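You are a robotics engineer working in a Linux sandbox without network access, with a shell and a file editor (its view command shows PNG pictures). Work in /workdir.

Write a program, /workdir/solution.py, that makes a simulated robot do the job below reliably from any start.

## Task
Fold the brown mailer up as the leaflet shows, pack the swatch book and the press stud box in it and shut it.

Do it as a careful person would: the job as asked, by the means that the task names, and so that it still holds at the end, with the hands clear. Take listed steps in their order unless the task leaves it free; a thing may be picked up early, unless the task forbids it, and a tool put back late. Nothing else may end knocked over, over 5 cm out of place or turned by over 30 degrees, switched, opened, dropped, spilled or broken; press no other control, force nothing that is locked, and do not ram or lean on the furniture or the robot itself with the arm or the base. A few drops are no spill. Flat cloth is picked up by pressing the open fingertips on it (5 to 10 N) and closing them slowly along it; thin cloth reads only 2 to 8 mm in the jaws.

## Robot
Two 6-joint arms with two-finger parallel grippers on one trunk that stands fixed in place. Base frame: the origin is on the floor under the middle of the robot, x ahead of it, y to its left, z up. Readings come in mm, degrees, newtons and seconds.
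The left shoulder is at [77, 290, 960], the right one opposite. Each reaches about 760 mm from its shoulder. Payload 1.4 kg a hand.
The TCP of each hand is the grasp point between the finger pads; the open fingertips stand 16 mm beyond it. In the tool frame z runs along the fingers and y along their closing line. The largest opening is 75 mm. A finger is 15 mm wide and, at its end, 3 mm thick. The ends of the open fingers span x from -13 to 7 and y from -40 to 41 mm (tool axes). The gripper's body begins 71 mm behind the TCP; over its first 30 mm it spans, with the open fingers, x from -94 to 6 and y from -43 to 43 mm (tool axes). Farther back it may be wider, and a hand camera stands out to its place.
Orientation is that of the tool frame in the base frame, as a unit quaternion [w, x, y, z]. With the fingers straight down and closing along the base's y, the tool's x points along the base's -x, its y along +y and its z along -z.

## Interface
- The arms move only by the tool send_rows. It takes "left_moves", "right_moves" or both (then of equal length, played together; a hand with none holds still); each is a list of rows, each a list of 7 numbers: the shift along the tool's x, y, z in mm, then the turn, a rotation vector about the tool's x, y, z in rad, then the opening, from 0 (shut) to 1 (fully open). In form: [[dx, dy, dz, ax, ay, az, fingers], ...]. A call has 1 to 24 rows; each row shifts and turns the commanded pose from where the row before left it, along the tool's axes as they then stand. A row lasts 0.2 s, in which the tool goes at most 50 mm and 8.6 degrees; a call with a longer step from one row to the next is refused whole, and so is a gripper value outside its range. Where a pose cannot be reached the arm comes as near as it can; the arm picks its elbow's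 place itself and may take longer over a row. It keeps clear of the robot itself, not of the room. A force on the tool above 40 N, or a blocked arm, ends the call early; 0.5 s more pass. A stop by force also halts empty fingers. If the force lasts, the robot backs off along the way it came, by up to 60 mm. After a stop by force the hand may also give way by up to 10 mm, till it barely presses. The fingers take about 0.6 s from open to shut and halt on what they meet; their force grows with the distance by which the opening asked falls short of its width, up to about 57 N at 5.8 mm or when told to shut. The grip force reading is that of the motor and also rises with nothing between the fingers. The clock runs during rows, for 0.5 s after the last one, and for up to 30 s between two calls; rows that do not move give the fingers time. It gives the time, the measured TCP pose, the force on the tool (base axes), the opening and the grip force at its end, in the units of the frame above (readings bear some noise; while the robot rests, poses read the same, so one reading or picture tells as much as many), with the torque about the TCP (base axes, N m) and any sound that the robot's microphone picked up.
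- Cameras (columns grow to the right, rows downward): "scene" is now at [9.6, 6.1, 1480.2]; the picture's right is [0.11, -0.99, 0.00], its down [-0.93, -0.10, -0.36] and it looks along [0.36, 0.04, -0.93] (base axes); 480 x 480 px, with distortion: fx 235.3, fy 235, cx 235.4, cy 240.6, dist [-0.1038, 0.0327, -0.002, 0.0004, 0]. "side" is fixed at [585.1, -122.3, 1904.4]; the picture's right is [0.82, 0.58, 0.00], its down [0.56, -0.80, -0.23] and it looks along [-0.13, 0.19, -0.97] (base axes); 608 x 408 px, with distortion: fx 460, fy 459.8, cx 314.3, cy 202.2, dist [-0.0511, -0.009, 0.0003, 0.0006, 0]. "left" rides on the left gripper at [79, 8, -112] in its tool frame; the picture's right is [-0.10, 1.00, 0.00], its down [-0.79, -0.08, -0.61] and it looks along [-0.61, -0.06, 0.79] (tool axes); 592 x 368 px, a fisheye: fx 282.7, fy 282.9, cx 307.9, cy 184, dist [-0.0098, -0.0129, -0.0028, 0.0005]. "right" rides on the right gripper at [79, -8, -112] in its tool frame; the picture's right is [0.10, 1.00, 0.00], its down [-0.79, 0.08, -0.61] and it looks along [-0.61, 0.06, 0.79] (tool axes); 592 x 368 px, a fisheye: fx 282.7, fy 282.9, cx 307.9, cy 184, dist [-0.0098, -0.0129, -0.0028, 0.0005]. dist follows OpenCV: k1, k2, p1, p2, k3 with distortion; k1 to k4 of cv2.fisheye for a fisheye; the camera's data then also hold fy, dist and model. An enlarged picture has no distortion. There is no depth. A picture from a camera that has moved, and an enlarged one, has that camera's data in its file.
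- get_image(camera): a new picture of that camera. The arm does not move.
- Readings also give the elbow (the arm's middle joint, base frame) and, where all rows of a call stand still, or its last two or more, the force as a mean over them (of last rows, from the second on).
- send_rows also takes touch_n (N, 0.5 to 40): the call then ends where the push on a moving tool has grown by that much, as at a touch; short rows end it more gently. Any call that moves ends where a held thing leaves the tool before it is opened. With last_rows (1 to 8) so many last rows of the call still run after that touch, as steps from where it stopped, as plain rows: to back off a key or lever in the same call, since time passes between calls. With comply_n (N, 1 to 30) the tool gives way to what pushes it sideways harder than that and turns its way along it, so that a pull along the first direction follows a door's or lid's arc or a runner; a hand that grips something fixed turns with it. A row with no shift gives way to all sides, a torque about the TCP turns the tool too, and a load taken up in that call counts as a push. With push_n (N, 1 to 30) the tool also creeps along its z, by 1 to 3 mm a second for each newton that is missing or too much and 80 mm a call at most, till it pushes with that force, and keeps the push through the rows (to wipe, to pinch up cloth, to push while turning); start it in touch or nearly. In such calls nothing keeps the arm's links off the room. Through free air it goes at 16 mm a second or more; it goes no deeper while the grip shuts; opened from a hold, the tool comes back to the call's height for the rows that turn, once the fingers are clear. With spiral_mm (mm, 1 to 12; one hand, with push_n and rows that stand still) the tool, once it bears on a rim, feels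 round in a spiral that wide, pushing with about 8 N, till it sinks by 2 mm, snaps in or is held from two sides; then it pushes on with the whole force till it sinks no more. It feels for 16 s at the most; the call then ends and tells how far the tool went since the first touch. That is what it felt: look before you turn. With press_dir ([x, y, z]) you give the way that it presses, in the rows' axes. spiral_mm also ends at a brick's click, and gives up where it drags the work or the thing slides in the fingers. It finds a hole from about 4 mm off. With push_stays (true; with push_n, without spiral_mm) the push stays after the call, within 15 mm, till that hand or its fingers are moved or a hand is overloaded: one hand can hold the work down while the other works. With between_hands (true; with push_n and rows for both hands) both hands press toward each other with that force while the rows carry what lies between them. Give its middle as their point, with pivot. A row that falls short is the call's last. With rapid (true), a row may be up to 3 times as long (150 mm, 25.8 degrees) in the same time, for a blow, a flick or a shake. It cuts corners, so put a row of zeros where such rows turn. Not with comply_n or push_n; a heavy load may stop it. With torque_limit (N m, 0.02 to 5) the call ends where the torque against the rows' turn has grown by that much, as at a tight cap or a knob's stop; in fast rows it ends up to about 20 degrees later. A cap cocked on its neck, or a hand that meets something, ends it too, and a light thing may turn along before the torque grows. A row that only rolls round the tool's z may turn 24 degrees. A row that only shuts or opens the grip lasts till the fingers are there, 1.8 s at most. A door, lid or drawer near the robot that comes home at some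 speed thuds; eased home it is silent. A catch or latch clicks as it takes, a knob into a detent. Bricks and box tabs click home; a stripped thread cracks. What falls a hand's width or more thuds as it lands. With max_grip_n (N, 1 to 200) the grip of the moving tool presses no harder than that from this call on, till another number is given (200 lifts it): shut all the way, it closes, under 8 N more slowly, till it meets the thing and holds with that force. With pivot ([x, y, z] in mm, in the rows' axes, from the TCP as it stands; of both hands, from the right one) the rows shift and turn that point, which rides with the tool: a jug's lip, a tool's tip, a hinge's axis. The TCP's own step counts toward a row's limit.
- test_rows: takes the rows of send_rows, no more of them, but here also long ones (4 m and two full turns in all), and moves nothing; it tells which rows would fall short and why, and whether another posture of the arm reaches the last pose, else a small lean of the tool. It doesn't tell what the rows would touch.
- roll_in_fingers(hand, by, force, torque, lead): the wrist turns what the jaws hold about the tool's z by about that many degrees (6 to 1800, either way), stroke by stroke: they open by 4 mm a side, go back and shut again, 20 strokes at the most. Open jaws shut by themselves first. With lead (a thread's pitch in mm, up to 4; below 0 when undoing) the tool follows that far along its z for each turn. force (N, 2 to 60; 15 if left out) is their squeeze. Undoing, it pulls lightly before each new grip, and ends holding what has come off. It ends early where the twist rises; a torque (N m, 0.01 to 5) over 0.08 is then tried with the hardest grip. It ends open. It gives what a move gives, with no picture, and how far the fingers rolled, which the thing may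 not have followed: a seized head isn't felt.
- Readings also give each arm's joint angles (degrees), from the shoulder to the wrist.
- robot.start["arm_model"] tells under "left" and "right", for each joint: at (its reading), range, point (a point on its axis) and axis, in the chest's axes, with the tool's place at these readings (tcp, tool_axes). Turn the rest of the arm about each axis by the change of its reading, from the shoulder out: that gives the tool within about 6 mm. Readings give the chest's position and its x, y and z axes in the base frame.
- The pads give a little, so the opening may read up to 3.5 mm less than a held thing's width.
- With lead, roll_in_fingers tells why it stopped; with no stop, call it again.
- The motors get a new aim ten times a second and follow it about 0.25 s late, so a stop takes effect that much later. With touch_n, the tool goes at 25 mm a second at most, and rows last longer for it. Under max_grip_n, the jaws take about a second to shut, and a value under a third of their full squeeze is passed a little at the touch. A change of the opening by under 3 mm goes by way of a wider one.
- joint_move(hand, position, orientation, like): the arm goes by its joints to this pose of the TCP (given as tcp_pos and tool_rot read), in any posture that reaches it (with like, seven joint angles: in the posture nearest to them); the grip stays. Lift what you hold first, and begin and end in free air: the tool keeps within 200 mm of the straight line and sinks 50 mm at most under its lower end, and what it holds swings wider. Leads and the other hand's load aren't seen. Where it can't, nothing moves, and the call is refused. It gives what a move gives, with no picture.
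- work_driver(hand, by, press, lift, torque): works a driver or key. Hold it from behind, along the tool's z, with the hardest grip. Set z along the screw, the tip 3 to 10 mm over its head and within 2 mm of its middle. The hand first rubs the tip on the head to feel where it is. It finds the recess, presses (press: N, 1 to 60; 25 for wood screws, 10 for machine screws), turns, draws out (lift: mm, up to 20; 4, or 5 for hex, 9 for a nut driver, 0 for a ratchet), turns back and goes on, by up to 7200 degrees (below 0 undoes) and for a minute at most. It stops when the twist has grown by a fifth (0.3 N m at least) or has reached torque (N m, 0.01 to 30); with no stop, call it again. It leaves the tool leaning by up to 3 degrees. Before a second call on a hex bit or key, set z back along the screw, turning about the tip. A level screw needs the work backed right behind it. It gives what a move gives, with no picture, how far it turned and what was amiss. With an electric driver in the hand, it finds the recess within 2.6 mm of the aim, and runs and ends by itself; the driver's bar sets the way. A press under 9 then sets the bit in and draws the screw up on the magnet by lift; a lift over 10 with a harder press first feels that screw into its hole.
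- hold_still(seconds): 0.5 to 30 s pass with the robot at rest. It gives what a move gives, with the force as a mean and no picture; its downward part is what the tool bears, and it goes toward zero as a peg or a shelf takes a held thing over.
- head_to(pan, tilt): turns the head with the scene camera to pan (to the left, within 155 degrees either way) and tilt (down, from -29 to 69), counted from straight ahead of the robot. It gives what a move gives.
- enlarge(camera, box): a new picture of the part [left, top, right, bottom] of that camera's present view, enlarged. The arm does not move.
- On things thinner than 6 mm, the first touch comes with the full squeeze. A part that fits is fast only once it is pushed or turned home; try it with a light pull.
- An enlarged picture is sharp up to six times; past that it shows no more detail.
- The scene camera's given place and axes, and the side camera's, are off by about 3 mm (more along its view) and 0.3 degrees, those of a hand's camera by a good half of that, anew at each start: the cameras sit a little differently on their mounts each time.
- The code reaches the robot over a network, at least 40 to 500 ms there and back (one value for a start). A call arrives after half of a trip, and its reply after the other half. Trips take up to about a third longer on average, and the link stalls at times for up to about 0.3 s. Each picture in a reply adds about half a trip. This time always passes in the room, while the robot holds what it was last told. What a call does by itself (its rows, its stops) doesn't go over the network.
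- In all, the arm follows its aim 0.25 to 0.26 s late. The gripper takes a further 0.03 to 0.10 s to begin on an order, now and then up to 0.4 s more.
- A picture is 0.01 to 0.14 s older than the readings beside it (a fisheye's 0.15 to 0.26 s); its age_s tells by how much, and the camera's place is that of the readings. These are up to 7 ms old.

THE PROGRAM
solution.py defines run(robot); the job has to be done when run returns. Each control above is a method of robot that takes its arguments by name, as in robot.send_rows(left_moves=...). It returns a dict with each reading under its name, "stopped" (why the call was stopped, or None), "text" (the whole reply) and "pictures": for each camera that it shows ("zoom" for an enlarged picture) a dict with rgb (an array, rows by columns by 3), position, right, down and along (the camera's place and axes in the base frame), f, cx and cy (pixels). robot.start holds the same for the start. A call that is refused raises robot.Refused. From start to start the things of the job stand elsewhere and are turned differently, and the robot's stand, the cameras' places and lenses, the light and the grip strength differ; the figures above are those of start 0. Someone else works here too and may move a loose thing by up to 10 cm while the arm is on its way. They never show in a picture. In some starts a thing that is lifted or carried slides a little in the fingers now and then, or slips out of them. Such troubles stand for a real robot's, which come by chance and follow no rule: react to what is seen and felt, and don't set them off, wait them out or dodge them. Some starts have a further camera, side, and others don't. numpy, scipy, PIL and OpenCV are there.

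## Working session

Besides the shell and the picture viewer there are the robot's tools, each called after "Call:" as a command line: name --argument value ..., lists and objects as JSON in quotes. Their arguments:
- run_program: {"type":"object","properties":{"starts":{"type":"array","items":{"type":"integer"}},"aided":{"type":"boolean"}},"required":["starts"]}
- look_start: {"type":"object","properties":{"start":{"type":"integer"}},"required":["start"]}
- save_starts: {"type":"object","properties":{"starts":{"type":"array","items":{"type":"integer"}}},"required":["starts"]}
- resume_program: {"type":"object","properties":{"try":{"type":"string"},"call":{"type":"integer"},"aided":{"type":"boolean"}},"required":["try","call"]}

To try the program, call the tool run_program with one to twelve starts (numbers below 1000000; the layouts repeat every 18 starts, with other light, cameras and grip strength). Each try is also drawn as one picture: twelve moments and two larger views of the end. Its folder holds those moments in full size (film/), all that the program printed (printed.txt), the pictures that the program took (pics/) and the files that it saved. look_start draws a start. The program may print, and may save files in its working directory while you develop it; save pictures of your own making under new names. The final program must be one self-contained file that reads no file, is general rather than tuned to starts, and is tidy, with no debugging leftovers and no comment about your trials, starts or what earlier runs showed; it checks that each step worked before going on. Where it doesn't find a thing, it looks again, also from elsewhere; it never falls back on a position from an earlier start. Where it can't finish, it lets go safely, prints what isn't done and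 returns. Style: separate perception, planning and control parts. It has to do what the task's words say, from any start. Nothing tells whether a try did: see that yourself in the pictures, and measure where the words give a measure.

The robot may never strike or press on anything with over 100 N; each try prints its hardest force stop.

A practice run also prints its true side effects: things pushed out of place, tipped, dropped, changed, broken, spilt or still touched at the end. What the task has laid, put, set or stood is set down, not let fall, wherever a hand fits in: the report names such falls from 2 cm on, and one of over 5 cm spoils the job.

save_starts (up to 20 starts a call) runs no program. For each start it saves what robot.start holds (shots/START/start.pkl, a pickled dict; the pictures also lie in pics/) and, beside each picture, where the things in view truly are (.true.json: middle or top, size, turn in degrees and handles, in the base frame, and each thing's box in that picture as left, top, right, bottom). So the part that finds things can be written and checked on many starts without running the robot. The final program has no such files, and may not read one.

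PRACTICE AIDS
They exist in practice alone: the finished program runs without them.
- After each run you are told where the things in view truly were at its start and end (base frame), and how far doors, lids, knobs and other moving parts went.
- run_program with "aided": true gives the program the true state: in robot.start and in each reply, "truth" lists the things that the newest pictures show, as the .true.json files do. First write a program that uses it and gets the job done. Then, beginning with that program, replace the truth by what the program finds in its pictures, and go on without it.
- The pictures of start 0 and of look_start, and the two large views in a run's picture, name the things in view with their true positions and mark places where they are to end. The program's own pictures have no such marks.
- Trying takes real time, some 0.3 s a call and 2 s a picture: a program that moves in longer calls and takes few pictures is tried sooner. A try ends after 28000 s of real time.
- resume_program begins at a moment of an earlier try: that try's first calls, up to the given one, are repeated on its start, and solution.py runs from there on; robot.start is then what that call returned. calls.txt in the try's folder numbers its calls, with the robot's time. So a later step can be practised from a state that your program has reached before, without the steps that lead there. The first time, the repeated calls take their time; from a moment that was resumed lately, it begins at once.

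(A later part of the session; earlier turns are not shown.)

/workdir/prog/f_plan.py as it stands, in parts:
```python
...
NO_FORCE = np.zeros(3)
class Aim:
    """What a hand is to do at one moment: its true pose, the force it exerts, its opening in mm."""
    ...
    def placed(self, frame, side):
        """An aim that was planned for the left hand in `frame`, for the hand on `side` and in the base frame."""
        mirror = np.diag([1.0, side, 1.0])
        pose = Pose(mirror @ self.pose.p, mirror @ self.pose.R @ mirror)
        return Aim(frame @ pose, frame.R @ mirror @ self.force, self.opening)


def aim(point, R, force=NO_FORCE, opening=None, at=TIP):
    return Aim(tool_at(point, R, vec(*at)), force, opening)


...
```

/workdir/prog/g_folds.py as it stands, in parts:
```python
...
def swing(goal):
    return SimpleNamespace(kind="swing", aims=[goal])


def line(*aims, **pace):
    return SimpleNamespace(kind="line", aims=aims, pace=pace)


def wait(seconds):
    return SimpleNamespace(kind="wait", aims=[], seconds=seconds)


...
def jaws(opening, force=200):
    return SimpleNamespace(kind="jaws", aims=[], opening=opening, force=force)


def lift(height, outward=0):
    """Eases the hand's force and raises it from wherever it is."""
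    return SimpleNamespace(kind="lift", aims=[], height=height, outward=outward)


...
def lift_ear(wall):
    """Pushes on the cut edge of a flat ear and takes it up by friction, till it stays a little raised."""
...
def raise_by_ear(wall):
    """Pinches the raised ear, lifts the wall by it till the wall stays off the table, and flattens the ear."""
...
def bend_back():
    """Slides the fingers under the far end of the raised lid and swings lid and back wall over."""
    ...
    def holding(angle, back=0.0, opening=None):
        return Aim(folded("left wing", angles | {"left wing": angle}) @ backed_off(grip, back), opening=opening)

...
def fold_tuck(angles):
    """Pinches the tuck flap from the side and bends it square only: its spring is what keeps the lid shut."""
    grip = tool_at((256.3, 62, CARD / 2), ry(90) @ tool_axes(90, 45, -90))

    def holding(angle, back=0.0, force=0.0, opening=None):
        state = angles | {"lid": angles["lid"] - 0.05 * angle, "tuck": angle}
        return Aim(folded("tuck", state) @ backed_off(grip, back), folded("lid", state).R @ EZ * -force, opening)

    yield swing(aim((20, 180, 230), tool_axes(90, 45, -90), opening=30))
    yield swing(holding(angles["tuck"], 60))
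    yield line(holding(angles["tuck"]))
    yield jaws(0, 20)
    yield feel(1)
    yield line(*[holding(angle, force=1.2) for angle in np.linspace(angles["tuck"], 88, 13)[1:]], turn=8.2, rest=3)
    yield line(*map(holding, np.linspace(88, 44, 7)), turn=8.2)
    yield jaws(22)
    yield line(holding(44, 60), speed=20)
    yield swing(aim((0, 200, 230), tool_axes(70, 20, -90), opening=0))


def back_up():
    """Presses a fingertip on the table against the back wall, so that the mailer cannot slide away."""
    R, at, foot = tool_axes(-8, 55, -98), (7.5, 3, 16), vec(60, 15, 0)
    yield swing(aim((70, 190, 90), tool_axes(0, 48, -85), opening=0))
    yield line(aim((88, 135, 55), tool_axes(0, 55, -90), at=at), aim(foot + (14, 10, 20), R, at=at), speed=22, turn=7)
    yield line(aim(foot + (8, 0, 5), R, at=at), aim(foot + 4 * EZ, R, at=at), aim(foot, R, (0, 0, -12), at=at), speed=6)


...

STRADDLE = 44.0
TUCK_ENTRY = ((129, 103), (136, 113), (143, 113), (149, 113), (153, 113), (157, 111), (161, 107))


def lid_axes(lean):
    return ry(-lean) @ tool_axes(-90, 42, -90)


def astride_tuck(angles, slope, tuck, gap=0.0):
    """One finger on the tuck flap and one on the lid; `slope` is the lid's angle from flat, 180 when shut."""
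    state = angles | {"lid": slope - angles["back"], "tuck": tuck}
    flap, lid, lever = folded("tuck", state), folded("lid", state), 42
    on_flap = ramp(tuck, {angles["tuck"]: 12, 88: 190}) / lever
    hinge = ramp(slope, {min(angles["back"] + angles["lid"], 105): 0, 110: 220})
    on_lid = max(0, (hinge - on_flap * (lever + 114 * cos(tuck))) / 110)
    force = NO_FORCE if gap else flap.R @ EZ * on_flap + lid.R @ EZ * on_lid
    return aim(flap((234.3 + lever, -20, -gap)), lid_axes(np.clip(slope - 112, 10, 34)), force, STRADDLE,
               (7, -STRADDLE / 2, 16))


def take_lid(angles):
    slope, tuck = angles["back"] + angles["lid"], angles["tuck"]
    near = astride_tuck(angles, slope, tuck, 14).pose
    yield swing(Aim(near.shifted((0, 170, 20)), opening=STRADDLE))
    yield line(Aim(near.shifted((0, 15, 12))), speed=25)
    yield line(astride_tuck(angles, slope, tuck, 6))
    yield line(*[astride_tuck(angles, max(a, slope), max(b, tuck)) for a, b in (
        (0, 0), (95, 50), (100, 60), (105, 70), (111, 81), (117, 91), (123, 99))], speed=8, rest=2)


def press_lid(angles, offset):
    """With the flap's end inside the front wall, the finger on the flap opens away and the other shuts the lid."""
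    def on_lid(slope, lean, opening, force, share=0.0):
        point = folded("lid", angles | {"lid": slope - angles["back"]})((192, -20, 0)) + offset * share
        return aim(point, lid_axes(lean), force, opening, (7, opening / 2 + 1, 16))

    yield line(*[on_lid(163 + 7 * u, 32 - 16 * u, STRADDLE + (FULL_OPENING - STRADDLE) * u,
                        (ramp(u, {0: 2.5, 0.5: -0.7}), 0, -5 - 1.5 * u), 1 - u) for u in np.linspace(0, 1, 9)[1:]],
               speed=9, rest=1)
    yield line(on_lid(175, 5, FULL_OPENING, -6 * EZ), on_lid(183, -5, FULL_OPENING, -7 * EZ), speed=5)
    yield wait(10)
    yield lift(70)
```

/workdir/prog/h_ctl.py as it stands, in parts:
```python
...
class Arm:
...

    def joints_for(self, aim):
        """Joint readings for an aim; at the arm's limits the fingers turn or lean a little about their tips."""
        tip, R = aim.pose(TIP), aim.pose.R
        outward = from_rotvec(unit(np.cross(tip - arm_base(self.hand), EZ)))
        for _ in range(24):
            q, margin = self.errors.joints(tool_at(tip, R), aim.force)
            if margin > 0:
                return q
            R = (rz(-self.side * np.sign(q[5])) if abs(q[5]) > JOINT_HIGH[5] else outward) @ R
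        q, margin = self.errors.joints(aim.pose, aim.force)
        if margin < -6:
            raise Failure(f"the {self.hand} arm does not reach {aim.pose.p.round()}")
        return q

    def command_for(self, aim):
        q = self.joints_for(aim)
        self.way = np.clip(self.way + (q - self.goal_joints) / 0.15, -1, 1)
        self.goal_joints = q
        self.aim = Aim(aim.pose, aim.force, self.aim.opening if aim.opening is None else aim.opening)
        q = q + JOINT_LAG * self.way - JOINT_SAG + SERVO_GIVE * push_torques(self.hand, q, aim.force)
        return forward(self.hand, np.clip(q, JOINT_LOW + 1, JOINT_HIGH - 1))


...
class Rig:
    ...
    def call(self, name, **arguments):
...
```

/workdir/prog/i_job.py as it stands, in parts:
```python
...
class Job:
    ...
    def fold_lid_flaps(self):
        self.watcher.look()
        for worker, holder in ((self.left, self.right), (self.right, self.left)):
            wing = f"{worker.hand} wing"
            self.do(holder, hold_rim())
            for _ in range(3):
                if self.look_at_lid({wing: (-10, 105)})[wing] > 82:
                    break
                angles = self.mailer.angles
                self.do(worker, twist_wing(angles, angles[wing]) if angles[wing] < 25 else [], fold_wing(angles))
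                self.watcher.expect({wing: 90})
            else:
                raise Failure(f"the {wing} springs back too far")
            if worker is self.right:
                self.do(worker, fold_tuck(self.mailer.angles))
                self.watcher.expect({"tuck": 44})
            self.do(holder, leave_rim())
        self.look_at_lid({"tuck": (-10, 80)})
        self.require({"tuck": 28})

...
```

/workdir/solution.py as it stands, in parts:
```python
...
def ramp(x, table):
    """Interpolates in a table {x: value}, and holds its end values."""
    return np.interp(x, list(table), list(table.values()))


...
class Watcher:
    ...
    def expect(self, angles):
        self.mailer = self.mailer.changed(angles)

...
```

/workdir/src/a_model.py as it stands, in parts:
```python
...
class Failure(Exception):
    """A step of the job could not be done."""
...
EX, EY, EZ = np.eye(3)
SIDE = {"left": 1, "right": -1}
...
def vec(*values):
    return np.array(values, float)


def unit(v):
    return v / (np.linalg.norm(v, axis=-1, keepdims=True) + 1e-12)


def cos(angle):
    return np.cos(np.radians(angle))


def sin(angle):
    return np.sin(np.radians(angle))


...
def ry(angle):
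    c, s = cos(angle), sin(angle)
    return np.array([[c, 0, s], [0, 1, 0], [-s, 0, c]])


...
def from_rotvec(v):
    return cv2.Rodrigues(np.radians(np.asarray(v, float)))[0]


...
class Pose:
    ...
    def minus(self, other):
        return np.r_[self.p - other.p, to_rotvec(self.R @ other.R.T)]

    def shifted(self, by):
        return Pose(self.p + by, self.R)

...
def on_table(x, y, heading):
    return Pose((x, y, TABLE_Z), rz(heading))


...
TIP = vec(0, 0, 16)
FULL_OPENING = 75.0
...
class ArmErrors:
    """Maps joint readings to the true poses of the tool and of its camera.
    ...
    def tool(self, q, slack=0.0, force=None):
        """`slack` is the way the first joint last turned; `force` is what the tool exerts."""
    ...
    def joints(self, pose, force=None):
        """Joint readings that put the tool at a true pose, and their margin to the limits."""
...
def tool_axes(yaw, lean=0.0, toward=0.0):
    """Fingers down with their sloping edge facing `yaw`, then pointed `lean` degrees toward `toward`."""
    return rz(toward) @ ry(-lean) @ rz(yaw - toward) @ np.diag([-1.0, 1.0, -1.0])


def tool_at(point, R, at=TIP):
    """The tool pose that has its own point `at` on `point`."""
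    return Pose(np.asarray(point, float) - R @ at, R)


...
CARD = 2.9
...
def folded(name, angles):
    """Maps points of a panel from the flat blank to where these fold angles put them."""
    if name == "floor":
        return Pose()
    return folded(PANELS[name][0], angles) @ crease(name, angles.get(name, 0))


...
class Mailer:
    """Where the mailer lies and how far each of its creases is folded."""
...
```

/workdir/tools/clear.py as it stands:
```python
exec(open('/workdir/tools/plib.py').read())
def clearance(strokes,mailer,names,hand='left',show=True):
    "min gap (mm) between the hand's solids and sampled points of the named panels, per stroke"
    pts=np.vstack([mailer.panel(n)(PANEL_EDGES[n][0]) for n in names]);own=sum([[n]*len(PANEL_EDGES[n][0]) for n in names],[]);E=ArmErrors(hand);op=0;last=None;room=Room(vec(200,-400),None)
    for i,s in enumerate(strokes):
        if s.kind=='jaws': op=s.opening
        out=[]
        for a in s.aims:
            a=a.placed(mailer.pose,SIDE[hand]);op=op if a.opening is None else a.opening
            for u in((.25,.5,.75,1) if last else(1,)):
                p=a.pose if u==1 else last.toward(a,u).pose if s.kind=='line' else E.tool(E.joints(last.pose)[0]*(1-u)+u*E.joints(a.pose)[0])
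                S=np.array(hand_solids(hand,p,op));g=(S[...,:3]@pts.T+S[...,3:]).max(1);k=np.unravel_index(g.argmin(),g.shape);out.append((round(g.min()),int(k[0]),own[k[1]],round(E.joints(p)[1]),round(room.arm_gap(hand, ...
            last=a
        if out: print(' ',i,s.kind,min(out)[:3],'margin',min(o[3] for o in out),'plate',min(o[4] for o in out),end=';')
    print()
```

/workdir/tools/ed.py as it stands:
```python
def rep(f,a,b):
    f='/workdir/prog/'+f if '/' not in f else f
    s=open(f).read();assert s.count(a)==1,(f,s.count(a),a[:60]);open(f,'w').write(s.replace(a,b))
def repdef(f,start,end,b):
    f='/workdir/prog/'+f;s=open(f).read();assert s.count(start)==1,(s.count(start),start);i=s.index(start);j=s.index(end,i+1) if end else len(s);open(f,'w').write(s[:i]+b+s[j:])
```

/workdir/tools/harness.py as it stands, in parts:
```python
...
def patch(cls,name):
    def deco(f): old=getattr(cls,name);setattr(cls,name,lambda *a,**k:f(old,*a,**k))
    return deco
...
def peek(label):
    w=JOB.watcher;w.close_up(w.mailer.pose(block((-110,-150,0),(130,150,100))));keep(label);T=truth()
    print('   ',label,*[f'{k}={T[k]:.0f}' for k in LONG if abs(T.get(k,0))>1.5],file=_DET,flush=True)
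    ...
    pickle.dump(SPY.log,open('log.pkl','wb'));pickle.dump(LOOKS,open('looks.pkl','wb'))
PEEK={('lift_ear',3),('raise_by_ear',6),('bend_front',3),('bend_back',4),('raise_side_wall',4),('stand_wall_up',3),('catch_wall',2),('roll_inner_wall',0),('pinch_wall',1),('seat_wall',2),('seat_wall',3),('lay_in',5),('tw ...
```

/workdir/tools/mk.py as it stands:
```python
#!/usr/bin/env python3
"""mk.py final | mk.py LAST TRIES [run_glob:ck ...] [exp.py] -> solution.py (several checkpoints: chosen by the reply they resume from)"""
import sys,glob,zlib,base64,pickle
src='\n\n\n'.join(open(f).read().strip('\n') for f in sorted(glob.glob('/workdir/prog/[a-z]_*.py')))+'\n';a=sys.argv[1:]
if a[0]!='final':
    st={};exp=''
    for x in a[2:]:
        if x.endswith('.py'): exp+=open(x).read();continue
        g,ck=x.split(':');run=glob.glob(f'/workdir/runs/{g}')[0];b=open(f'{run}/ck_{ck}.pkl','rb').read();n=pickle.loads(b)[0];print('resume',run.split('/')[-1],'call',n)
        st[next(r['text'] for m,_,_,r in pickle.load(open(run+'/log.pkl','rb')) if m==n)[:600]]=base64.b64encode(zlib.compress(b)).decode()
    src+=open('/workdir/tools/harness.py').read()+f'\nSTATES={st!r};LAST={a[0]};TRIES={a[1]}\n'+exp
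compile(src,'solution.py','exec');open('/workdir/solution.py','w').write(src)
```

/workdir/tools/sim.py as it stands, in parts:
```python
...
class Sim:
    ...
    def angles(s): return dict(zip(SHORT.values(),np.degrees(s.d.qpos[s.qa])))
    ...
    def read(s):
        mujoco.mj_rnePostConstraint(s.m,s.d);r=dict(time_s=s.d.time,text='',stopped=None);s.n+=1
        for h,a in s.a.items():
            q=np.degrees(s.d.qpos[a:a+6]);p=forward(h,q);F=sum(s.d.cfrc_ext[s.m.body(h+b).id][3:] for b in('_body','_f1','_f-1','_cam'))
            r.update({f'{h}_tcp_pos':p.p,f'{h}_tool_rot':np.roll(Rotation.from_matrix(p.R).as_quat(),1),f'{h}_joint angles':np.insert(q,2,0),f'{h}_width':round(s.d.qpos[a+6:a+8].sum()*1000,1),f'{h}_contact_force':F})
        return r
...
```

```bash
cd /workdir; for s in 25 34; do echo "## $s"; sed -n '/back_up 0/,/leave_back 0/p' runs/055_start$s/det.txt | cut -c1-120 | head -48; done
```

```text
## 25
416 r back_up 0 swing tip [  68. -191.   90.] err [-2. -1.  0.] F [ 2.6 -0.6 -0.1] w 0.0 36.3
417 r back_up 1 line tip [ 85. -24.  23.] err [ 4. -2.  0.] F [-0.6 -0.   0.5] w 0.0 36.1
418 r back_up 2 line tip [ 66. -16.   5.] err [-2. -4.  3.] F [ -1.1   3.4 -15. ] w 0.0 36.7
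421 l take_lid 0 swing tip [ 81. 145. 243.] err [ 1.  0. -5.] F [0.4 0.5 0.2] w 44.0 0.0
422 l take_lid 1 line tip [ 81.  -9. 241.] err [1. 1. 2.] F [ 1.6 -2.1  1.4] w 44.0 0.0
423 l take_lid 2 line tip [ 76. -25. 228.] err [ 1. -0.  5.] F [-0.9 -0.  -0.8] w 44.0 0.0
424 l take_lid 3 line tip [-24. -25. 141.] err [-8. -0.  1.] F [ 2.5  0.2 -4.6] w 44.2 1.1
    take_lid3 F=86 B=91 lid=47 tuck=68 Lbe=90 Lw=99 Rfe=90 Rbe=90 Rw=95 Ro=90 Rt=93 Ri=87
426 l  0 line tip [-32. -26. 125.] err [-11.  -1.  -5.] F [ 2.9  0.4 -3.8] w 44.4 1.9
427 l  0 line tip [-32. -27. 125.] err [-20.  -1.  -9.] F [ 4.7 -0.2 -3. ] w 44.4 1.7
428 l  0 line tip [-24. -28. 130.] err [-20.  -3.  -8.] F [ 5.9 -0.6 -4.1] w 44.4 1.8
429 l  0 line tip [-20. -26. 116.] err [-17.  -1.  -8.] F [ 4.7 -0.1 -2.7] w 44.4 1.9
430 l  0 line tip [-26. -28. 106.] err [-15.  -3.  -9.] F [ 4.   0.7 -2.6] w 44.4 1.5
431 l  0 line tip [-28. -28.  96.] err [-12.  -3.  -9.] F [ 4.5  0.7 -2.7] w 44.4 1.2
432 l  0 line tip [-29. -28.  95.] err [-10.  -2.  -9.] F [ 4.3  1.  -0.8] w 44.2 1.5
433 l  0 line tip [-30. -28.  94.] err [-7. -3. -4.] F [ 5.2  0.9 -2.5] w 44.4 1.3
434 l  0 line tip [-32. -28.  87.] err [-7. -2. -6.] F [ 3.5  0.5 -1.4] w 44.2 1.9
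435 l  0 line tip [-32. -28.  87.] err [-5. -3. -0.] F [ 4.9 -1.1 -3.9] w 44.2 1.2
436 l  0 line tip [-31. -28.  87.] err [-2. -3.  4.] F [ 4.8 -2.1 -4.6] w 44.2 0.8
437 l  0 line tip [-31. -29.  87.] err [ 1. -4.  9.] F [ 5.5 -2.1 -5.8] w 44.0 0.4
438 l  0 line tip [-16. -31.  87.] err [21. -5. 21.] F [ 0.5  1.3 -1.7] w 43.9 0.1
439 l  0 line tip [-19. -32.  91.] err [35. -7. 36.] F [-0.7  1.2 -3. ] w 43.9 0.0
440 l  0 line tip [-19. -31.  92.] err [50. -6. 51.] F [-1.3 -2.3 -6.7] w 43.5 0.1
441 l press_lid 0 line tip [-69. -25.  64.] err [-18.   0.  -6.] F [ 1.3  1.3 -2.6] w 75.0 0.0
    press_lid0 F=88 B=91 lid=86 tuck=38 Lfe=90 Lw=99 Lt=93 Rfe=90 Rbe=90 Rw=95 Rt=92 Ri=87
443 l press_lid 1 line tip [-62. -26.  76.] err [-10.  -1.   8.] F [  4.3  -5.  -11.8] w 74.6 0.0
444 l press_lid 2 wait tip [-61. -27.  76.] err [-9. -2.  8.] F [  3.9  -3.2 -11.2] w 74.6 0.0
    press_lid2 F=88 B=91 lid=87 tuck=29 Lfe=90 Lw=99 Lt=93 Rfe=90 Rbe=90 Rw=94 Rt=92 Ri=87
446 l press_lid 3 lift tip [-54. -27. 138.] err [-2. -2.  0.] F [ 1.8 -0.1  0.7] w 75.0 0.0
447 r leave_back 0 lift tip [ 68. -14.  33.] err [-1. -2.  0.] F [-1.1  1.2 -0.1] w 0.0 36.4
## 34
401 r back_up 0 swing tip [  71. -190.   91.] err [1. 0. 1.] F [ 2.4 -0.5 -0.6] w 0.0 38.1
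402 r back_up 1 line tip [ 83. -22.  25.] err [2. 0. 3.] F [ 1.8  0.6 -0.2] w 0.0 38.0
403 r back_up 2 line tip [ 68. -13.   3.] err [ 1. -1.  1.] F [ -1.    0.5 -13.5] w 0.0 37.8
406 l take_lid 0 swing tip [ 87. 146. 244.] err [-0.  1. -3.] F [-1.2  0.2  0.8] w 44.1 0.0
407 l take_lid 1 line tip [ 88. -10. 238.] err [ 1.  0. -1.] F [ 1.4 -1.4  0. ] w 44.1 0.1
408 l take_lid 2 line tip [ 82. -25. 222.] err [ 1.  0. -0.] F [-0.5  0.6 -1.2] w 44.1 0.0
409 l take_lid 3 line tip [-18. -24. 142.] err [-2.  1.  1.] F [ 1.6  0.1 -4.2] w 44.1 0.4
    take_lid3 F=86 B=91 lid=34 tuck=92 Lbe=90 Lw=97 Rfe=90 Rbe=90 Rw=98 Ro=90 Rt=92 Ri=88
411 l  0 line tip [-19. -25. 133.] err [2. 0. 3.] F [ 0.8  1.  -3.1] w 44.1 0.8
412 l  0 line tip [-20. -25. 131.] err [3. 0. 3.] F [ 1.4  0.4 -3.7] w 44.1 1.1
413 l  0 line tip [-23. -25. 118.] err [2. 0. 4.] F [ 2.6  0.2 -3.2] w 44.1 2.0
414 l  0 line tip [-26. -26. 105.] err [ 4. -1.  2.] F [ 2.9  0.6 -3.6] w 44.1 0.8
415 l  0 line tip [-28. -26.  97.] err [ 7. -0.  4.] F [ 2.9  0.2 -3. ] w 44.1 1.0
416 l  0 line tip [-28. -26.  98.] err [10. -0.  5.] F [ 0.7  0.9 -2.3] w 44.1 1.3
417 l  0 line tip [-29. -25.  98.] err [12. -0.  7.] F [ 0.8  0.7 -2.7] w 44.1 1.1
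418 l  0 line tip [-31. -26.  92.] err [13. -1. 10.] F [ 1.5  0.2 -2.9] w 44.4 2.6
419 l  0 line tip [-32. -26.  90.] err [14. -1. 11.] F [ 2.8 -1.  -4.1] w 44.4 3.3
420 l  0 line tip [-35. -26.  83.] err [14. -1. 12.] F [ 2.  -0.4 -4.1] w 44.4 2.5
421 l  0 line tip [-36. -26.  75.] err [16. -1. 13.] F [ 1.3 -1.1 -3.9] w 44.4 2.0
422 l press_lid 0 line tip [-52. -24.  73.] err [-1.  1.  2.] F [ 0.   0.6 -4.3] w 75.0 0.1
    press_lid0 F=84 B=91 lid=70 tuck=101 Lw=97 Lt=92 Rfe=90 Rbe=90 Rw=98 Ro=90 Rt=92 Ri=88
424 l press_lid 1 line tip [-49. -23.  69.] err [3. 2. 1.] F [ 1.5 -1.7 -8.6] w 75.0 0.0
425 l press_lid 2 wait tip [-49. -24.  69.] err [3. 2. 1.] F [ 1.7 -1.7 -9. ] w 74.7 0.0
    press_lid2 F=85 B=91 lid=91 tuck=88 Lw=97 Lt=92 Rfe=90 Rbe=90 Rw=98 Ro=90 Rt=92 Ri=88
427 l press_lid 3 lift tip [-50. -25. 138.] err [ 2.  0. -0.] F [-0.8  0.3  0.7] w 75.0 0.1
428 r leave_back 0 lift tip [ 70. -12.  34.] err [ 2. -0.  1.] F [-3.8 -0.7  0.9] w 0.0 38.7
```

```bash
cd /workdir; ls runs/055_start25 | grep -v pk_; python3 - <<'EOF'
exec(open('/workdir/tools/ed.py').read())
repdef('h_ctl.py','    def joints_for(self, aim):','    def command_for','''    def joints_for(self, aim):
        """Joint readings for an aim; at the arm's limits the fingers turn or lean a little about their tips."""
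        def reaching(R):
            return self.errors.joints(tool_at(aim.pose(TIP), R), aim.force)

        R = aim.pose.R
        for _ in range(30):
            q, margin = reaching(R)
            if margin > 0:
                return q
            gains = vec(*[reaching(from_rotvec(axis / 2) @ R)[1] - margin for axis in (EX, EY, EZ)])
            R = from_rotvec(unit(gains)) @ R
        raise Failure(f"the {self.hand} arm does not reach {aim.pose.p.round()}")

''')
rep('g_folds.py','grip = tool_at((256.3, 62, CARD / 2), ry(90)','grip = tool_at((261, 57, CARD / 2), ry(90)')
rep('g_folds.py','''np.linspace(angles["tuck"], 88, 13)[1:]], turn=8.2, rest=3)
    yield line(*map(holding, np.linspace(88, 44, 7)), turn=8.2)
    yield jaws(22)
    yield line(holding(44, 60), speed=20)''','''np.linspace(angles["tuck"], 103, 15)[1:]], turn=8.2, rest=3)
    yield line(*map(holding, np.linspace(103, 53, 8)), turn=8.2)
    yield jaws(22)
    yield line(holding(53, 60), speed=20)''')
repdef('g_folds.py','STRADDLE = 44.0','def press_lid','''STRADDLE = 44.0
TUCK_ENTRY = ((129, 105), (136, 113), (143, 113), (149, 113), (153, 113), (157, 111), (161, 107))


def lid_axes(lean):
    return ry(-lean) @ tool_axes(-90, 42, -90)


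def astride_tuck(angles, slope, tuck, opening=STRADDLE, gap=0.0):
    """One finger on the tuck flap and one behind the lid; `slope` is the lid's angle from flat, 180 when shut."""
    state = angles | {"lid": slope - angles["back"], "tuck": tuck}
    flap, lid, lever = folded("tuck", state), folded("lid", state), 42
    on_flap = ramp(tuck, {angles["tuck"]: 12, 98: 190}) / lever * (gap == 0)
    hinge = ramp(slope, {96: 100, 108: 220})
    on_lid = max(0, (hinge - on_flap * (lever + 114 * cos(tuck))) / 110) * (opening == STRADDLE)
    R = lid_axes(ramp(slope + tuck, {150: 10, 185: 0}) + np.clip(slope - 112, 0, 34))
    return aim(flap((234.3 + lever, -20, -gap)), R, flap.R @ EZ * on_flap + lid.R @ EZ * on_lid, opening,
               (7, -opening / 2, 16))


def take_lid(angles):
    """Bends the tuck flap past square while the lid's unbroken crease holds the lid up, then tips the lid."""
    slope, tuck = angles["back"] + angles["lid"], angles["tuck"]
    near = astride_tuck(angles, slope, tuck, 60, gap=14).pose
    yield swing(Aim(near.shifted((0, 170, 20)), opening=60))
    yield line(Aim(near.shifted((0, 15, 12))), speed=25)
    yield line(astride_tuck(angles, slope, tuck, 60, gap=6))
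    yield line(*[astride_tuck(angles, max(a, slope), max(b, tuck), 60)
                 for a, b in ((0, 0), (91, 58), (94, 68), (97, 78), (98, 88), (98, 97))], speed=8)
    yield line(*[astride_tuck(angles, 98, 101, opening) for opening in (56, 52, 48, STRADDLE)], rest=1)
    yield line(*[astride_tuck(angles, a, 102) for a in (104, 110, 117, 123)], speed=8, rest=1)


''')
rep('i_job.py','self.watcher.expect({"tuck": 44})','self.watcher.expect({"tuck": 52})')
rep('/workdir/tools/harness.py',"('take_lid',3),","('take_lid',3),('take_lid',4),('take_lid',5),")
EOF
cat > /tmp/e2.py <<'EOF'
exec(open('/workdir/tools/clear.py').read())
class A0(Arm):
    def __init__(s,h): s.hand=h;s.side=SIDE[h];s.errors=ArmErrors(h)
def ease(g,pose,h):
    a=A0(h);o=[]
    for s in g:
        v=[]
        for x in s.aims:
            x=x.placed(pose,a.side)
            try: v.append(a.errors.tool(a.joints_for(x),force=x.force).minus(x.pose)[3:])
            except Failure: v.append(vec(99,0,0))
        if v: w=max(v,key=np.linalg.norm);o.append(w.round().astype(int).tolist() if np.linalg.norm(w)>1 else 0)
    return o
if __name__=='__main__':
 for pose in (on_table(402,0,1),on_table(413,0,8),on_table(428,0,5),on_table(415,-60,5),on_table(392,0,-3)):
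    A={'front':88,'back':91,'lid':-8,'tuck':0,'left wing':96,'right wing':96}
    print(pose.p[:2],'bendB',ease(bend_back(),pose,'right'),'tuck',ease(fold_tuck(A),pose,'right'),'lid',ease(take_lid(A|{'tuck':52}),pose,'left'),'ear',ease(lift_ear('back'),pose,'right'),'raise',ease(raise_by_ear('back'),pose,'right'),'bu',ease(back_up(),pose,'right'))
    clearance(fold_tuck(A),Mailer(pose,A),['right wing'],'right')
EOF
python3 /tmp/e2.py
```

```text
calls.txt
ck_0.pkl
ck_1.pkl
ck_2.pkl
ck_3.pkl
ck_4.pkl
ck_5.pkl
ck_6.pkl
ck_7.pkl
ck_8.pkl
ck_9.pkl
det.txt
film
film.png
log.pkl
looks.pkl
out.txt
pics
printed.txt
scene.pkl
solution.py
[402.   0.] bendB [0, 0, 0, 0, 0] tuck [0, 0, 0, [-2, 2, 1], [-2, 2, 1], 0, 0] lid [0, 0, 0, 0, 0, 0] ear [0, 0, 0, 0] raise [0, 0, 0, 0, 0, 0, 0, 0, 0, 0, 0, 0] bu [0, 0, 0]
  0 swing (99, 0, 'right wing') margin 17 plate 212;  1 swing (63, 0, 'right wing') margin 10 plate 230;  2 line (21, 0, 'right wing') margin 14 plate 210;  5 line (-9, 1, 'right wing') margin -6 plate 80;  6 line (-9, 1, 'right wing') margin -6 plate 80;  8 line (11, 1, 'right wing') margin 18 plate 129;  9 swing (42, 0, 'right wing') margin 13 plate 164;
[413.   0.] bendB [0, [1, -5, -8], [0, -5, -8], 0, 0] tuck [0, [1, -2, -3], 0, 0, 0, 0, 0] lid [0, 0, 0, 0, 0, 0] ear [0, 0, 0, 0] raise [[0, -3, -4], [0, -3, -3], [0, -3, -3], [0, -3, -4], [0, -3, -4], [0, -1, -2], 0, 0, 0, 0, [0, -1, -2], [0, -3, -3]] bu [0, [0, -2, -3], [0, -2, -2]]
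  0 swing (99, 0, 'right wing') margin 4 plate 225;  1 swing (63, 0, 'right wing') margin -15 plate 211;  2 line (21, 0, 'right wing') margin -7 plate 202;  5 line (-9, 1, 'right wing') margin 0 plate 104;  6 line (-9, 1, 'right wing') margin 0 plate 104;  8 line (11, 1, 'right wing') margin 25 plate 155;  9 swing (43, 0, 'right wing') margin 4 plate 187;
[428.   0.] bendB [0, [0, -5, -8], [0, -5, -8], 0, 0] tuck [0, [0, -2, -2], 0, 0, 0, 0, 0] lid [0, 0, 0, 0, 0, 0] ear [0, 0, 0, [1, -2, 1]] raise [[0, -3, -3], [0, -2, -2], [0, -2, -2], [0, -3, -3], [0, -3, -3], 0, 0, 0, 0, 0, 0, [0, -3, -3]] bu [0, [1, -3, -4], [0, -2, -3]]
  0 swing (99, 0, 'right wing') margin 8 plate 227;  1 swing (63, 0, 'right wing') margin -11 plate 212;  2 line (21, 0, 'right wing') margin -4 plate 203;  5 line (-9, 1, 'right wing') margin 1 plate 103;  6 line (-9, 1, 'right wing') margin 1 plate 103;  8 line (11, 1, 'right wing') margin 22 plate 155;  9 swing (43, 0, 'right wing') margin 6 plate 186;
[415. -60.] bendB [0, [0, -3, -4], [0, -3, -4], 0, 0] tuck [0, [0, -3, -4], 0, [-2, 1, 0], [-2, 1, 0], 0, 0] lid [0, 0, 0, 0, 0, 0] ear [0, 0, 0, 0] raise [[-1, -3, -4], [-1, -2, -2], [-1, -2, -2], [0, -2, -2], [0, -2, -2], 0, 0, 0, 0, 0, 0, [-1, -3, -3]] bu [0, [0, -2, -2], 0]
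  0 swing (99, 0, 'right wing') margin -1 plate 223;  1 swing (63, 0, 'right wing') margin -13 plate 209;  2 line (21, 0, 'right wing') margin -7 plate 198;  5 line (-9, 1, 'right wing') margin -3 plate 106;  6 line (-9, 1, 'right wing') margin -3 plate 106;  8 line (11, 1, 'right wing') margin 31 plate 154;  9 swing (45, 0, 'right wing') margin 3 plate 183;
[392.   0.] bendB [0, 0, 0, 0, 0] tuck [0, 0, 0, [-4, 3, 1], [-4, 3, 1], 0, 0] lid [0, 0, 0, 0, 0, 0] ear [0, 0, 0, 0] raise [0, 0, 0, 0, 0, 0, 0, 0, 0, 0, 0, 0] bu [0, 0, 0]
  0 swing (99, 0, 'right wing') margin 24 plate 181;  1 swing (63, 0, 'right wing') margin 17 plate 201;  2 line (21, 0, 'right wing') margin 8 plate 219;  5 line (-9, 1, 'right wing') margin -11 plate 55;  6 line (-9, 1, 'right wing') margin -11 plate 55;  8 line (11, 1, 'right wing') margin 14 plate 127;  9 swing (41, 0, 'right wing') margin 16 plate 162;
```

```bash
cd /workdir; sed -i 's/grip = tool_at((261, 57, CARD/grip = tool_at((266, 53, CARD/' prog/g_folds.py; python3 /tmp/e2.py | cut -c1-330 | sed -n '1,2p;9,10p'; cat > exp/x56.py <<'EOF'
@patch(Job,'shut_lid')
def _(old,s):
    old(s)
    for _ in range(3): s.rig.call('hold_still',seconds=20);peek('hold')
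EOF
tools/mk.py 10 1 055_start25:8 exp/x56.py; cat runs/055_start34/printed.txt
```

```text
[402.   0.] bendB [0, 0, 0, 0, 0] tuck [0, 0, 0, [-3, 3, 1], [-3, 3, 1], 0, 0] lid [0, 0, 0, 0, 0, 0] ear [0, 0, 0, 0] raise [0, 0, 0, 0, 0, 0, 0, 0, 0, 0, 0, 0] bu [0, 0, 0]
  0 swing (99, 0, 'right wing') margin 17 plate 212;  1 swing (67, 0, 'right wing') margin 9 plate 232;  2 line (27, 0, 'right wing') margin 13 plate 212;  5 line (-9, 1, 'right wing') margin -7 plate 75;  6 line (-9, 1, 'right wing') margin -7 plate 75;  8 line (13, 1, 'right wing') margin 17 plate 132;  9 swing (42, 0, 'right 
[392.   0.] bendB [0, 0, 0, 0, 0] tuck [0, 0, 0, [-4, 3, 1], [-4, 3, 1], 0, 0] lid [0, 0, 0, 0, 0, 0] ear [0, 0, 0, 0] raise [0, 0, 0, 0, 0, 0, 0, 0, 0, 0, 0, 0] bu [0, 0, 0]
  0 swing (99, 0, 'right wing') margin 24 plate 181;  1 swing (67, 0, 'right wing') margin 16 plate 202;  2 line (27, 0, 'right wing') margin 8 plate 222;  5 line (-9, 1, 'right wing') margin -12 plate 51;  6 line (-9, 1, 'right wing') margin -12 plate 51;  8 line (13, 1, 'right wing') margin 13 plate 130;  9 swing (41, 0, 'righ
resume 055_start25 call 360
```

Call:
resume_program --try "055_start25" --call 360 --aided true

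```text
start 25: the program ran to its end; ended at 1110 s after 100 calls; force stops 0; side effects: none; picture: runs/056_start25/film.png
truly, at the start (base frame, mm): brown mailer middle [479.0, -136.0, 741.0], turned -58.0 degrees; swatch book middle [429.0, 239.0, 748.0], turned 146.0 degrees; brown mailer inside top [482.0, -134.0, 743.0], turned -58.0 degrees; press stud box middle [459.0, -430.0, 749.0], turned -15.0 degrees; brown mailer left inner wall middle [371.0, 34.0, 741.0], turned to 0.0 degrees (shut 90.0, open 0.0); brown mailer left wall top middle [389.0, 6.0, 741.0], turned to 0.0 degrees (shut 90.0, open 0.0); brown mailer left front ear middle [337.0, -77.0, 741.0], turned to -0.0 degrees (shut 90.0, open 0.0); brown mailer left outer wall middle [407.0, -23.0, 741.0], turned to -0.0 degrees (shut 90.0, open 0.0); brown mailer front wall middle [403.0, -184.0, 741.0], turned to 0.0 degrees (shut 90.0, open 0.0); brown mailer left back ear middle [486.0, 17.0, 741.0], turned to 0.0 degrees (shut 90.0, open 0.0); brown mailer right front ear middle [472.0, -290.0, 741.0], turned to -0.0 degrees (shut 90.0, open 0.0); brown mailer left lid wing middle [569.0, 56.0, 741.0], turned to 0.0 degrees (shut 90.0, open 0.0); brown mailer right outer wall middle [550.0, -250.0, 741.0], turned to -0.0 degrees (shut 90.0, open 0.0); brown mailer back wall middle [555.0, -88.0, 741.0], turned to -0.0 degrees (shut 90.0, open 0.0); brown mailer right wall top middle [569.0, -278.0, 741.0], turned to 0.0 degrees (shut 90.0, open 0.0); brown mailer right inner wall middle [586.0, -306.0, 741.0], turned to 0.0 degrees (shut 90.0, open 0.0)
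truly, at the end (base frame, mm): brown mailer middle [391.0, -64.0, 741.0], turned -87.0 degrees; swatch book middle [395.0, -62.0, 751.0], turned 92.0 degrees; brown mailer inside top [395.0, -63.0, 743.0], turned -87.0 degrees; press stud box middle [392.0, -65.0, 769.0], turned -87.0 degrees; brown mailer right front ear middle [360.0, -165.0, 773.0], turned to 89.5 degrees (shut 90.0, open 0.0); brown mailer right wall top middle [395.0, -164.0, 802.0], turned to 91.4 degrees (shut 90.0, open 0.0); brown mailer right outer wall middle [396.0, -167.0, 772.0], turned to 89.5 degrees (shut 90.0, open 0.0); brown mailer right inner wall middle [395.0, -160.0, 772.0], turned to 87.9 degrees (shut 90.0, open 0.0); brown mailer right lid wing middle [397.0, -152.0, 778.0], turned to 98.0 degrees (shut 90.0, open 0.0); brown mailer right back ear middle [429.0, -162.0, 771.0], turned to 89.5 degrees (shut 90.0, open 0.0); brown mailer front wall middle [329.0, -66.0, 772.0], turned to 84.7 degrees (shut 90.0, open 0.0); brown mailer tuck flap middle [336.0, -66.0, 771.0], turned to 85.9 degrees (shut 90.0, open 0.0)
truly, parts that move: brown mailer left inner wall turns from 90 (shut) to 0 (open) degrees: 0 at the start, 0 to 105.8 on the way, 86.7 at the end; brown mailer left wall top turns from 90 (shut) to 0 (open) degrees: 0 at the start, -0.8 to 93.8 on the way, 92.5 at the end; brown mailer left front ear turns from 90 (shut) to 0 (open) degrees: -0 at the start, -13.8 to 142.2 on the way, 89.5 at the end; brown mailer left outer wall turns from 90 (shut) to 0 (open) degrees: -0 at the start, -0 to 90.4 on the way, 89.5 at the end; brown mailer front wall turns from 90 (shut) to 0 (open) degrees: 0 at the start, 0 to 141.5 on the way, 84.7 at the end; brown mailer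 left back ear turns from 90 (shut) to 0 (open) degrees: 0 at the start, -4.1 to 140.8 on the way, 89.5 at the end; brown mailer right front ear turns from 90 (shut) to 0 (open) degrees: -0 at the start, -15.6 to 166.4 on the way, 89.5 at the end; brown mailer left lid wing turns from 90 (shut) to 0 (open) degrees: 0 at the start, -5.9 to 164.6 on the way, 98.2 at the end
```

```bash
cd /workdir; cat runs/056_start25/out.txt | tail -8; sed -n '/fold_tuck 2/,$p' runs/056_start25/det.txt | grep -vE "swing|leave_|back_up" | cut -c1-120
```

```text
[386] 413,-59,4 [0. 4. 1.] 0.90 lid=-8 Rw=-6(-1)
[401] 412,-61,3 [-0.  3.  1.] 0.92 lid=-9(0) Rw=99
[414] 412,-61,3 [-1.  3.  0.] 0.87 lid=-8(1) tuck=54(50)
== CK 9 fold the lid's wings a call 414 t 962.5
[415] 413,-61,3 [-0.  3.  0.] 0.87 lid=-8(1) tuck=54(50)
[419] 413,-61,3 [-0.  3.  0.] 0.86 lid=-8(1) tuck=54
[454] 391,-60,3 [-0.  4. -0.] 0.86 lid=93
== CK 10 shut the lid call 460 t 1110.0
404 r fold_tuck 2 line tip [ 78. -56. 205.] err [ 2. -3. -2.] F [-2.4  1.1  0.5] w 29.9 0.0
405 r fold_tuck 3 jaws tip [ 77. -56. 209.] err [ 0. -3.  1.] F [-0.2  0.5  0.1] w 2.4 23.4
405 r fold_tuck 4 feel tip [ 77. -56. 209.] err [ 0. -3.  1.] F [-0.2  0.5  0.1] w 2.4 23.4
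406 r fold_tuck 5 line tip [ 51. -55. 176.] err [-1. -2.  2.] F [ 2.5  1.6 -1.6] w 2.6 23.6
    fold_tuck5 F=86 B=85 lid=-4 tuck=96 Lfe=90 Lbe=90 Lw=98 Lo=90 Lt=94 Li=87 Rw=98 Rt=92
408 r fold_tuck 6 line tip [ 57. -55. 200.] err [ 0. -2.  1.] F [ 0.7  0.3 -0.3] w 2.4 23.3
409 r fold_tuck 7 jaws tip [ 56. -55. 199.] err [-0. -2.  1.] F [ 1.1  0.2 -0.2] w 22.4 0.0
410 r fold_tuck 8 line tip [ 27. -95. 229.] err [-1.  0.  0.] F [-1.7 -0.3  0.7] w 22.4 0.1
422 l take_lid 1 line tip [ 85. -12. 238.] err [ 4. -2.  0.] F [-1.6  1.2 -0.4] w 60.0 0.1
423 l take_lid 2 line tip [ 75. -24. 218.] err [-0.  1. -2.] F [ 2.2 -2.2  0.3] w 60.0 0.1
424 l take_lid 3 line tip [ 35. -27. 171.] err [ 4. -2.  0.] F [ 0.7  0.7 -4.2] w 60.0 0.5
    take_lid3 F=86 B=86 lid=14 tuck=98 Lbe=90 Lw=98 Rfe=90 Rbe=90 Rw=98 Ro=90 Rt=92 Ri=88
426 l take_lid 4 line tip [ 32. -23. 162.] err [ 8.  2. -6.] F [ 1.2  0.  -1.7] w 44.5 1.6
    take_lid4 F=86 B=86 lid=10 tuck=111 Lbe=90 Lw=98 Rfe=90 Rbe=90 Rw=98 Ro=90 Rt=92 Ri=88
428 l take_lid 5 line tip [ 10. -26. 152.] err [25. -0. 14.] F [-0.4 -0.5 -4.4] w 44.7 1.4
    take_lid5 F=86 B=89 lid=19 tuck=116 Lbe=90 Lw=98 Rfe=90 Rbe=90 Rw=98 Ro=90 Rt=91 Ri=88
430 l  0 line tip [  2. -26. 147.] err [22. -1. 18.] F [-0.5 -0.7 -5.3] w 44.7 2.1
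431 l  0 line tip [-13. -27. 133.] err [25. -2. 18.] F [-0.7 -0.5 -4.4] w 44.7 1.9
432 l  0 line tip [-25. -27. 123.] err [19. -2. 11.] F [ 0.3  2.  -2. ] w 44.0 1.3
433 l  0 line tip [-29. -24. 112.] err [13.  1.  7.] F [ 0.6  0.9 -2.1] w 44.0 0.9
434 l  0 line tip [-31. -26. 114.] err [ 6. -1.  6.] F [ 2.5 -0.4 -2.6] w 43.9 1.0
435 l  0 line tip [-30. -27. 111.] err [ 1. -1.  0.] F [ 3.8 -0.4 -2.6] w 43.9 0.8
436 l  0 line tip [-27. -25. 107.] err [ 4. -0.  2.] F [ 2.4  0.2 -2.1] w 43.9 0.1
437 l  0 line tip [-29. -27.  97.] err [ 6. -1.  3.] F [ 1.9 -0.1 -4.3] w 43.9 0.0
438 l  0 line tip [-31. -26.  90.] err [ 7. -1.  4.] F [ 2.3 -0.2 -2.5] w 43.9 1.2
439 l  0 line tip [-31. -25.  85.] err [10.  0.  8.] F [ 2.4 -1.1 -1.8] w 44.0 2.0
440 l  0 line tip [-31. -26.  85.] err [13. -1. 11.] F [ 2.8 -1.3 -3.9] w 44.2 2.6
441 l  0 line tip [-32. -26.  83.] err [15. -1. 12.] F [ 2.2 -0.7 -3.1] w 44.2 2.4
442 l  0 line tip [-33. -27.  78.] err [19. -2. 16.] F [ 2.1 -0.2 -3.7] w 44.4 3.1
443 l  0 line tip [-34. -27.  76.] err [22. -2. 17.] F [ 0.9 -0.2 -3.3] w 44.4 2.7
444 l  0 line tip [-34. -27.  76.] err [24. -2. 19.] F [ 1.2  0.  -3.5] w 44.2 2.4
445 l press_lid 0 line tip [-45. -27.  72.] err [ 6. -2.  1.] F [-0.8 -0.1 -5.4] w 74.6 0.0
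    press_lid0 F=85 B=89 lid=77 tuck=99 Lw=98 Lt=93 Rfe=90 Rbe=90 Rw=98 Ro=90 Rt=91 Ri=88
447 l press_lid 1 line tip [-46. -26.  69.] err [ 6. -1.  1.] F [ 3.  -1.9 -8.2] w 75.0 0.1
448 l press_lid 2 wait tip [-45. -26.  70.] err [ 7. -1.  2.] F [ 1.6 -2.  -8.8] w 75.0 0.0
    press_lid2 F=85 B=89 lid=93 tuck=86 Lw=98 Lt=92 Rfe=90 Rbe=90 Rw=98 Ro=90 Rt=91 Ri=88
450 l press_lid 3 lift tip [-51. -26. 137.] err [ 1. -0. -1.] F [-0.8 -0.6  0. ] w 75.0 0.0
    hold F=85 tuck=86 Rfe=90 Rbe=90 Rw=98 Ro=90 Rt=91 Ri=88
    hold F=85 tuck=86 Rfe=90 Rbe=90 Rw=98 Ro=90 Rt=91 Ri=88
    hold F=85 tuck=86 Rfe=90 Rbe=90 Rw=98 Ro=90 Rt=91 Ri=88
```

```bash
cd /workdir; python3 - <<'EOF'
exec(open('/workdir/tools/ed.py').read())
repdef('g_folds.py','STRADDLE = 44.0',None,'''STRADDLE = 44.0
TUCK_ENTRY = ((120, 105), (128, 108), (136, 111), (143, 112), (149, 113), (153, 113), (157, 111), (161, 107))


def lid_axes(lean):
    return ry(-lean) @ tool_axes(-90, 42, -90)


def astride_tuck(angles, slope, tuck, gap=0.0):
    """One finger on the tuck flap and one behind the lid; `slope` is the lid's angle from flat, 180 when shut."""
    state = angles | {"lid": slope - angles["back"], "tuck": tuck}
    flap, lid = folded("tuck", state), folded("lid", state)
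    lever, opening = 41, ramp(slope, {100: STRADDLE + 12, 112: STRADDLE})
    lean = ramp(slope + tuck, {150: 10, 185: 2}) + np.clip(slope - 112, 0, 32)
    on_flap = ramp(tuck, {angles["tuck"]: 12, 98: 175}) / lever
    hinge = ramp(slope, {91: 0, 100: 220, 108: 280})
    on_lid = max(0, hinge - on_flap * (lever + 114 * cos(tuck))) / (114 - STRADDLE * max(0, -sin(slope + tuck - lean)))
    force = NO_FORCE if gap else flap.R @ EZ * on_flap + lid.R @ EZ * on_lid
    return aim(flap((234.3 + lever, -20, -gap)), lid_axes(lean), force, opening, (7, -opening / 2, 16))


def take_lid(angles):
    """Bends the tuck flap past square while the lid's unbroken crease holds the lid up, then tips the lid."""
    slope, tuck = angles["back"] + angles["lid"], angles["tuck"]
    near = astride_tuck(angles, slope, tuck, 14)
    yield swing(Aim(near.pose.shifted((0, 170, 20)), opening=near.opening))
    yield line(Aim(near.pose.shifted((0, 15, 12))), speed=25)
    yield line(astride_tuck(angles, slope, tuck, 6))
    yield line(*[astride_tuck(angles, max(a, slope), max(b, tuck)) for a, b in (
        (0, 0), (91, 58), (94, 68), (97, 78), (98, 88), (100, 97), (106, 101), (112, 103))], speed=8, rest=1)


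def press_lid(angles, offset):
    """With the flap's end inside the front wall, the finger on the flap lifts away and the other shuts the lid."""
    def on_lid(slope, lean, opening, force, share=0.0):
        point = folded("lid", angles | {"lid": slope - angles["back"]})((194, -20, 0)) + offset * share
        return aim(point, lid_axes(lean), force, opening, (7, opening / 2 + 1, 16))

    yield line(*[on_lid(163 + 7 * u, ramp(u, {0: 32, 0.5: 12, 1: 2}), STRADDLE + (FULL_OPENING - STRADDLE) * u * u,
                        (ramp(u, {0: 2, 0.5: -0.7}), 0, -5 - 1.5 * u), 1 - u) for u in np.linspace(0, 1, 9)[1:]],
               speed=9, turn=6, rest=1)
    yield line(on_lid(175, -2, FULL_OPENING, -6 * EZ), on_lid(183, -5, FULL_OPENING, -7 * EZ), speed=5)
    yield wait(10)
    yield lift(70)
''')
EOF
cat > exp/x56.py <<'EOF'
@patch(Job,'steer')
def _(old,s,*a):
    r=old(s,*a);peek('steer');return r
EOF
tools/mk.py 10 1 056_start25:9 055_start41:8 055_start32:8 exp/x56.py
```

```text
resume 056_start25 call 414
resume 055_start41 call 385
resume 055_start32 call 357
```

Call:
resume_program --try "056_start25" --call 414 --aided true

```text
start 25: the program ran to its end; ended at 1040 s after 42 calls; force stops 0; side effects: none; picture: runs/057_start25/film.png
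truly, at the start (base frame, mm): brown mailer middle [479.0, -136.0, 741.0], turned -58.0 degrees; swatch book middle [429.0, 239.0, 748.0], turned 146.0 degrees; brown mailer inside top [482.0, -134.0, 743.0], turned -58.0 degrees; press stud box middle [459.0, -430.0, 749.0], turned -15.0 degrees; brown mailer left inner wall middle [371.0, 34.0, 741.0], turned to 0.0 degrees (shut 90.0, open 0.0); brown mailer left wall top middle [389.0, 6.0, 741.0], turned to 0.0 degrees (shut 90.0, open 0.0); brown mailer left front ear middle [337.0, -77.0, 741.0], turned to -0.0 degrees (shut 90.0, open 0.0); brown mailer left outer wall middle [407.0, -23.0, 741.0], turned to -0.0 degrees (shut 90.0, open 0.0); brown mailer front wall middle [403.0, -184.0, 741.0], turned to 0.0 degrees (shut 90.0, open 0.0); brown mailer left back ear middle [486.0, 17.0, 741.0], turned to 0.0 degrees (shut 90.0, open 0.0); brown mailer right front ear middle [472.0, -290.0, 741.0], turned to -0.0 degrees (shut 90.0, open 0.0); brown mailer left lid wing middle [569.0, 56.0, 741.0], turned to 0.0 degrees (shut 90.0, open 0.0); brown mailer right outer wall middle [550.0, -250.0, 741.0], turned to -0.0 degrees (shut 90.0, open 0.0); brown mailer back wall middle [555.0, -88.0, 741.0], turned to -0.0 degrees (shut 90.0, open 0.0); brown mailer right wall top middle [569.0, -278.0, 741.0], turned to 0.0 degrees (shut 90.0, open 0.0); brown mailer right inner wall middle [586.0, -306.0, 741.0], turned to 0.0 degrees (shut 90.0, open 0.0)
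truly, at the end (base frame, mm): brown mailer middle [391.0, -62.0, 741.0], turned -87.0 degrees; swatch book middle [399.0, -62.0, 751.0], turned 93.0 degrees; brown mailer inside top [395.0, -62.0, 743.0], turned -87.0 degrees; press stud box middle [397.0, -64.0, 769.0], turned -87.0 degrees; brown mailer right front ear middle [360.0, -164.0, 773.0], turned to 89.5 degrees (shut 90.0, open 0.0); brown mailer right wall top middle [396.0, -162.0, 802.0], turned to 91.2 degrees (shut 90.0, open 0.0); brown mailer right outer wall middle [396.0, -166.0, 772.0], turned to 89.5 degrees (shut 90.0, open 0.0); brown mailer right inner wall middle [396.0, -159.0, 772.0], turned to 88.1 degrees (shut 90.0, open 0.0); brown mailer right lid wing middle [399.0, -151.0, 778.0], turned to 98.0 degrees (shut 90.0, open 0.0); brown mailer right back ear middle [429.0, -161.0, 771.0], turned to 89.5 degrees (shut 90.0, open 0.0); brown mailer front wall middle [329.0, -65.0, 772.0], turned to 84.7 degrees (shut 90.0, open 0.0)
truly, parts that move: brown mailer left inner wall turns from 90 (shut) to 0 (open) degrees: 0 at the start, 0 to 98.3 on the way, 86.7 at the end; brown mailer left wall top turns from 90 (shut) to 0 (open) degrees: 0 at the start, 0 to 93.8 on the way, 92.4 at the end; brown mailer left front ear turns from 90 (shut) to 0 (open) degrees: -0 at the start, -0 to 89.5 on the way, 89.5 at the end; brown mailer left outer wall turns from 90 (shut) to 0 (open) degrees: -0 at the start, -0 to 90.4 on the way, 89.5 at the end; brown mailer front wall turns from 90 (shut) to 0 (open) degrees: 0 at the start, 0 to 86.1 on the way, 84.7 at the end; brown mailer left back ear turns from 90 (shut) to 0 (open) degrees: 0 at the start, 0 to 90 on the way, 89.5 at the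 end; brown mailer right front ear turns from 90 (shut) to 0 (open) degrees: -0 at the start, -0 to 89.5 on the way, 89.5 at the end; brown mailer left lid wing turns from 90 (shut) to 0 (open) degrees: 0 at the start, -5.9 to 164.6 on the way, 98.2 at the end
```

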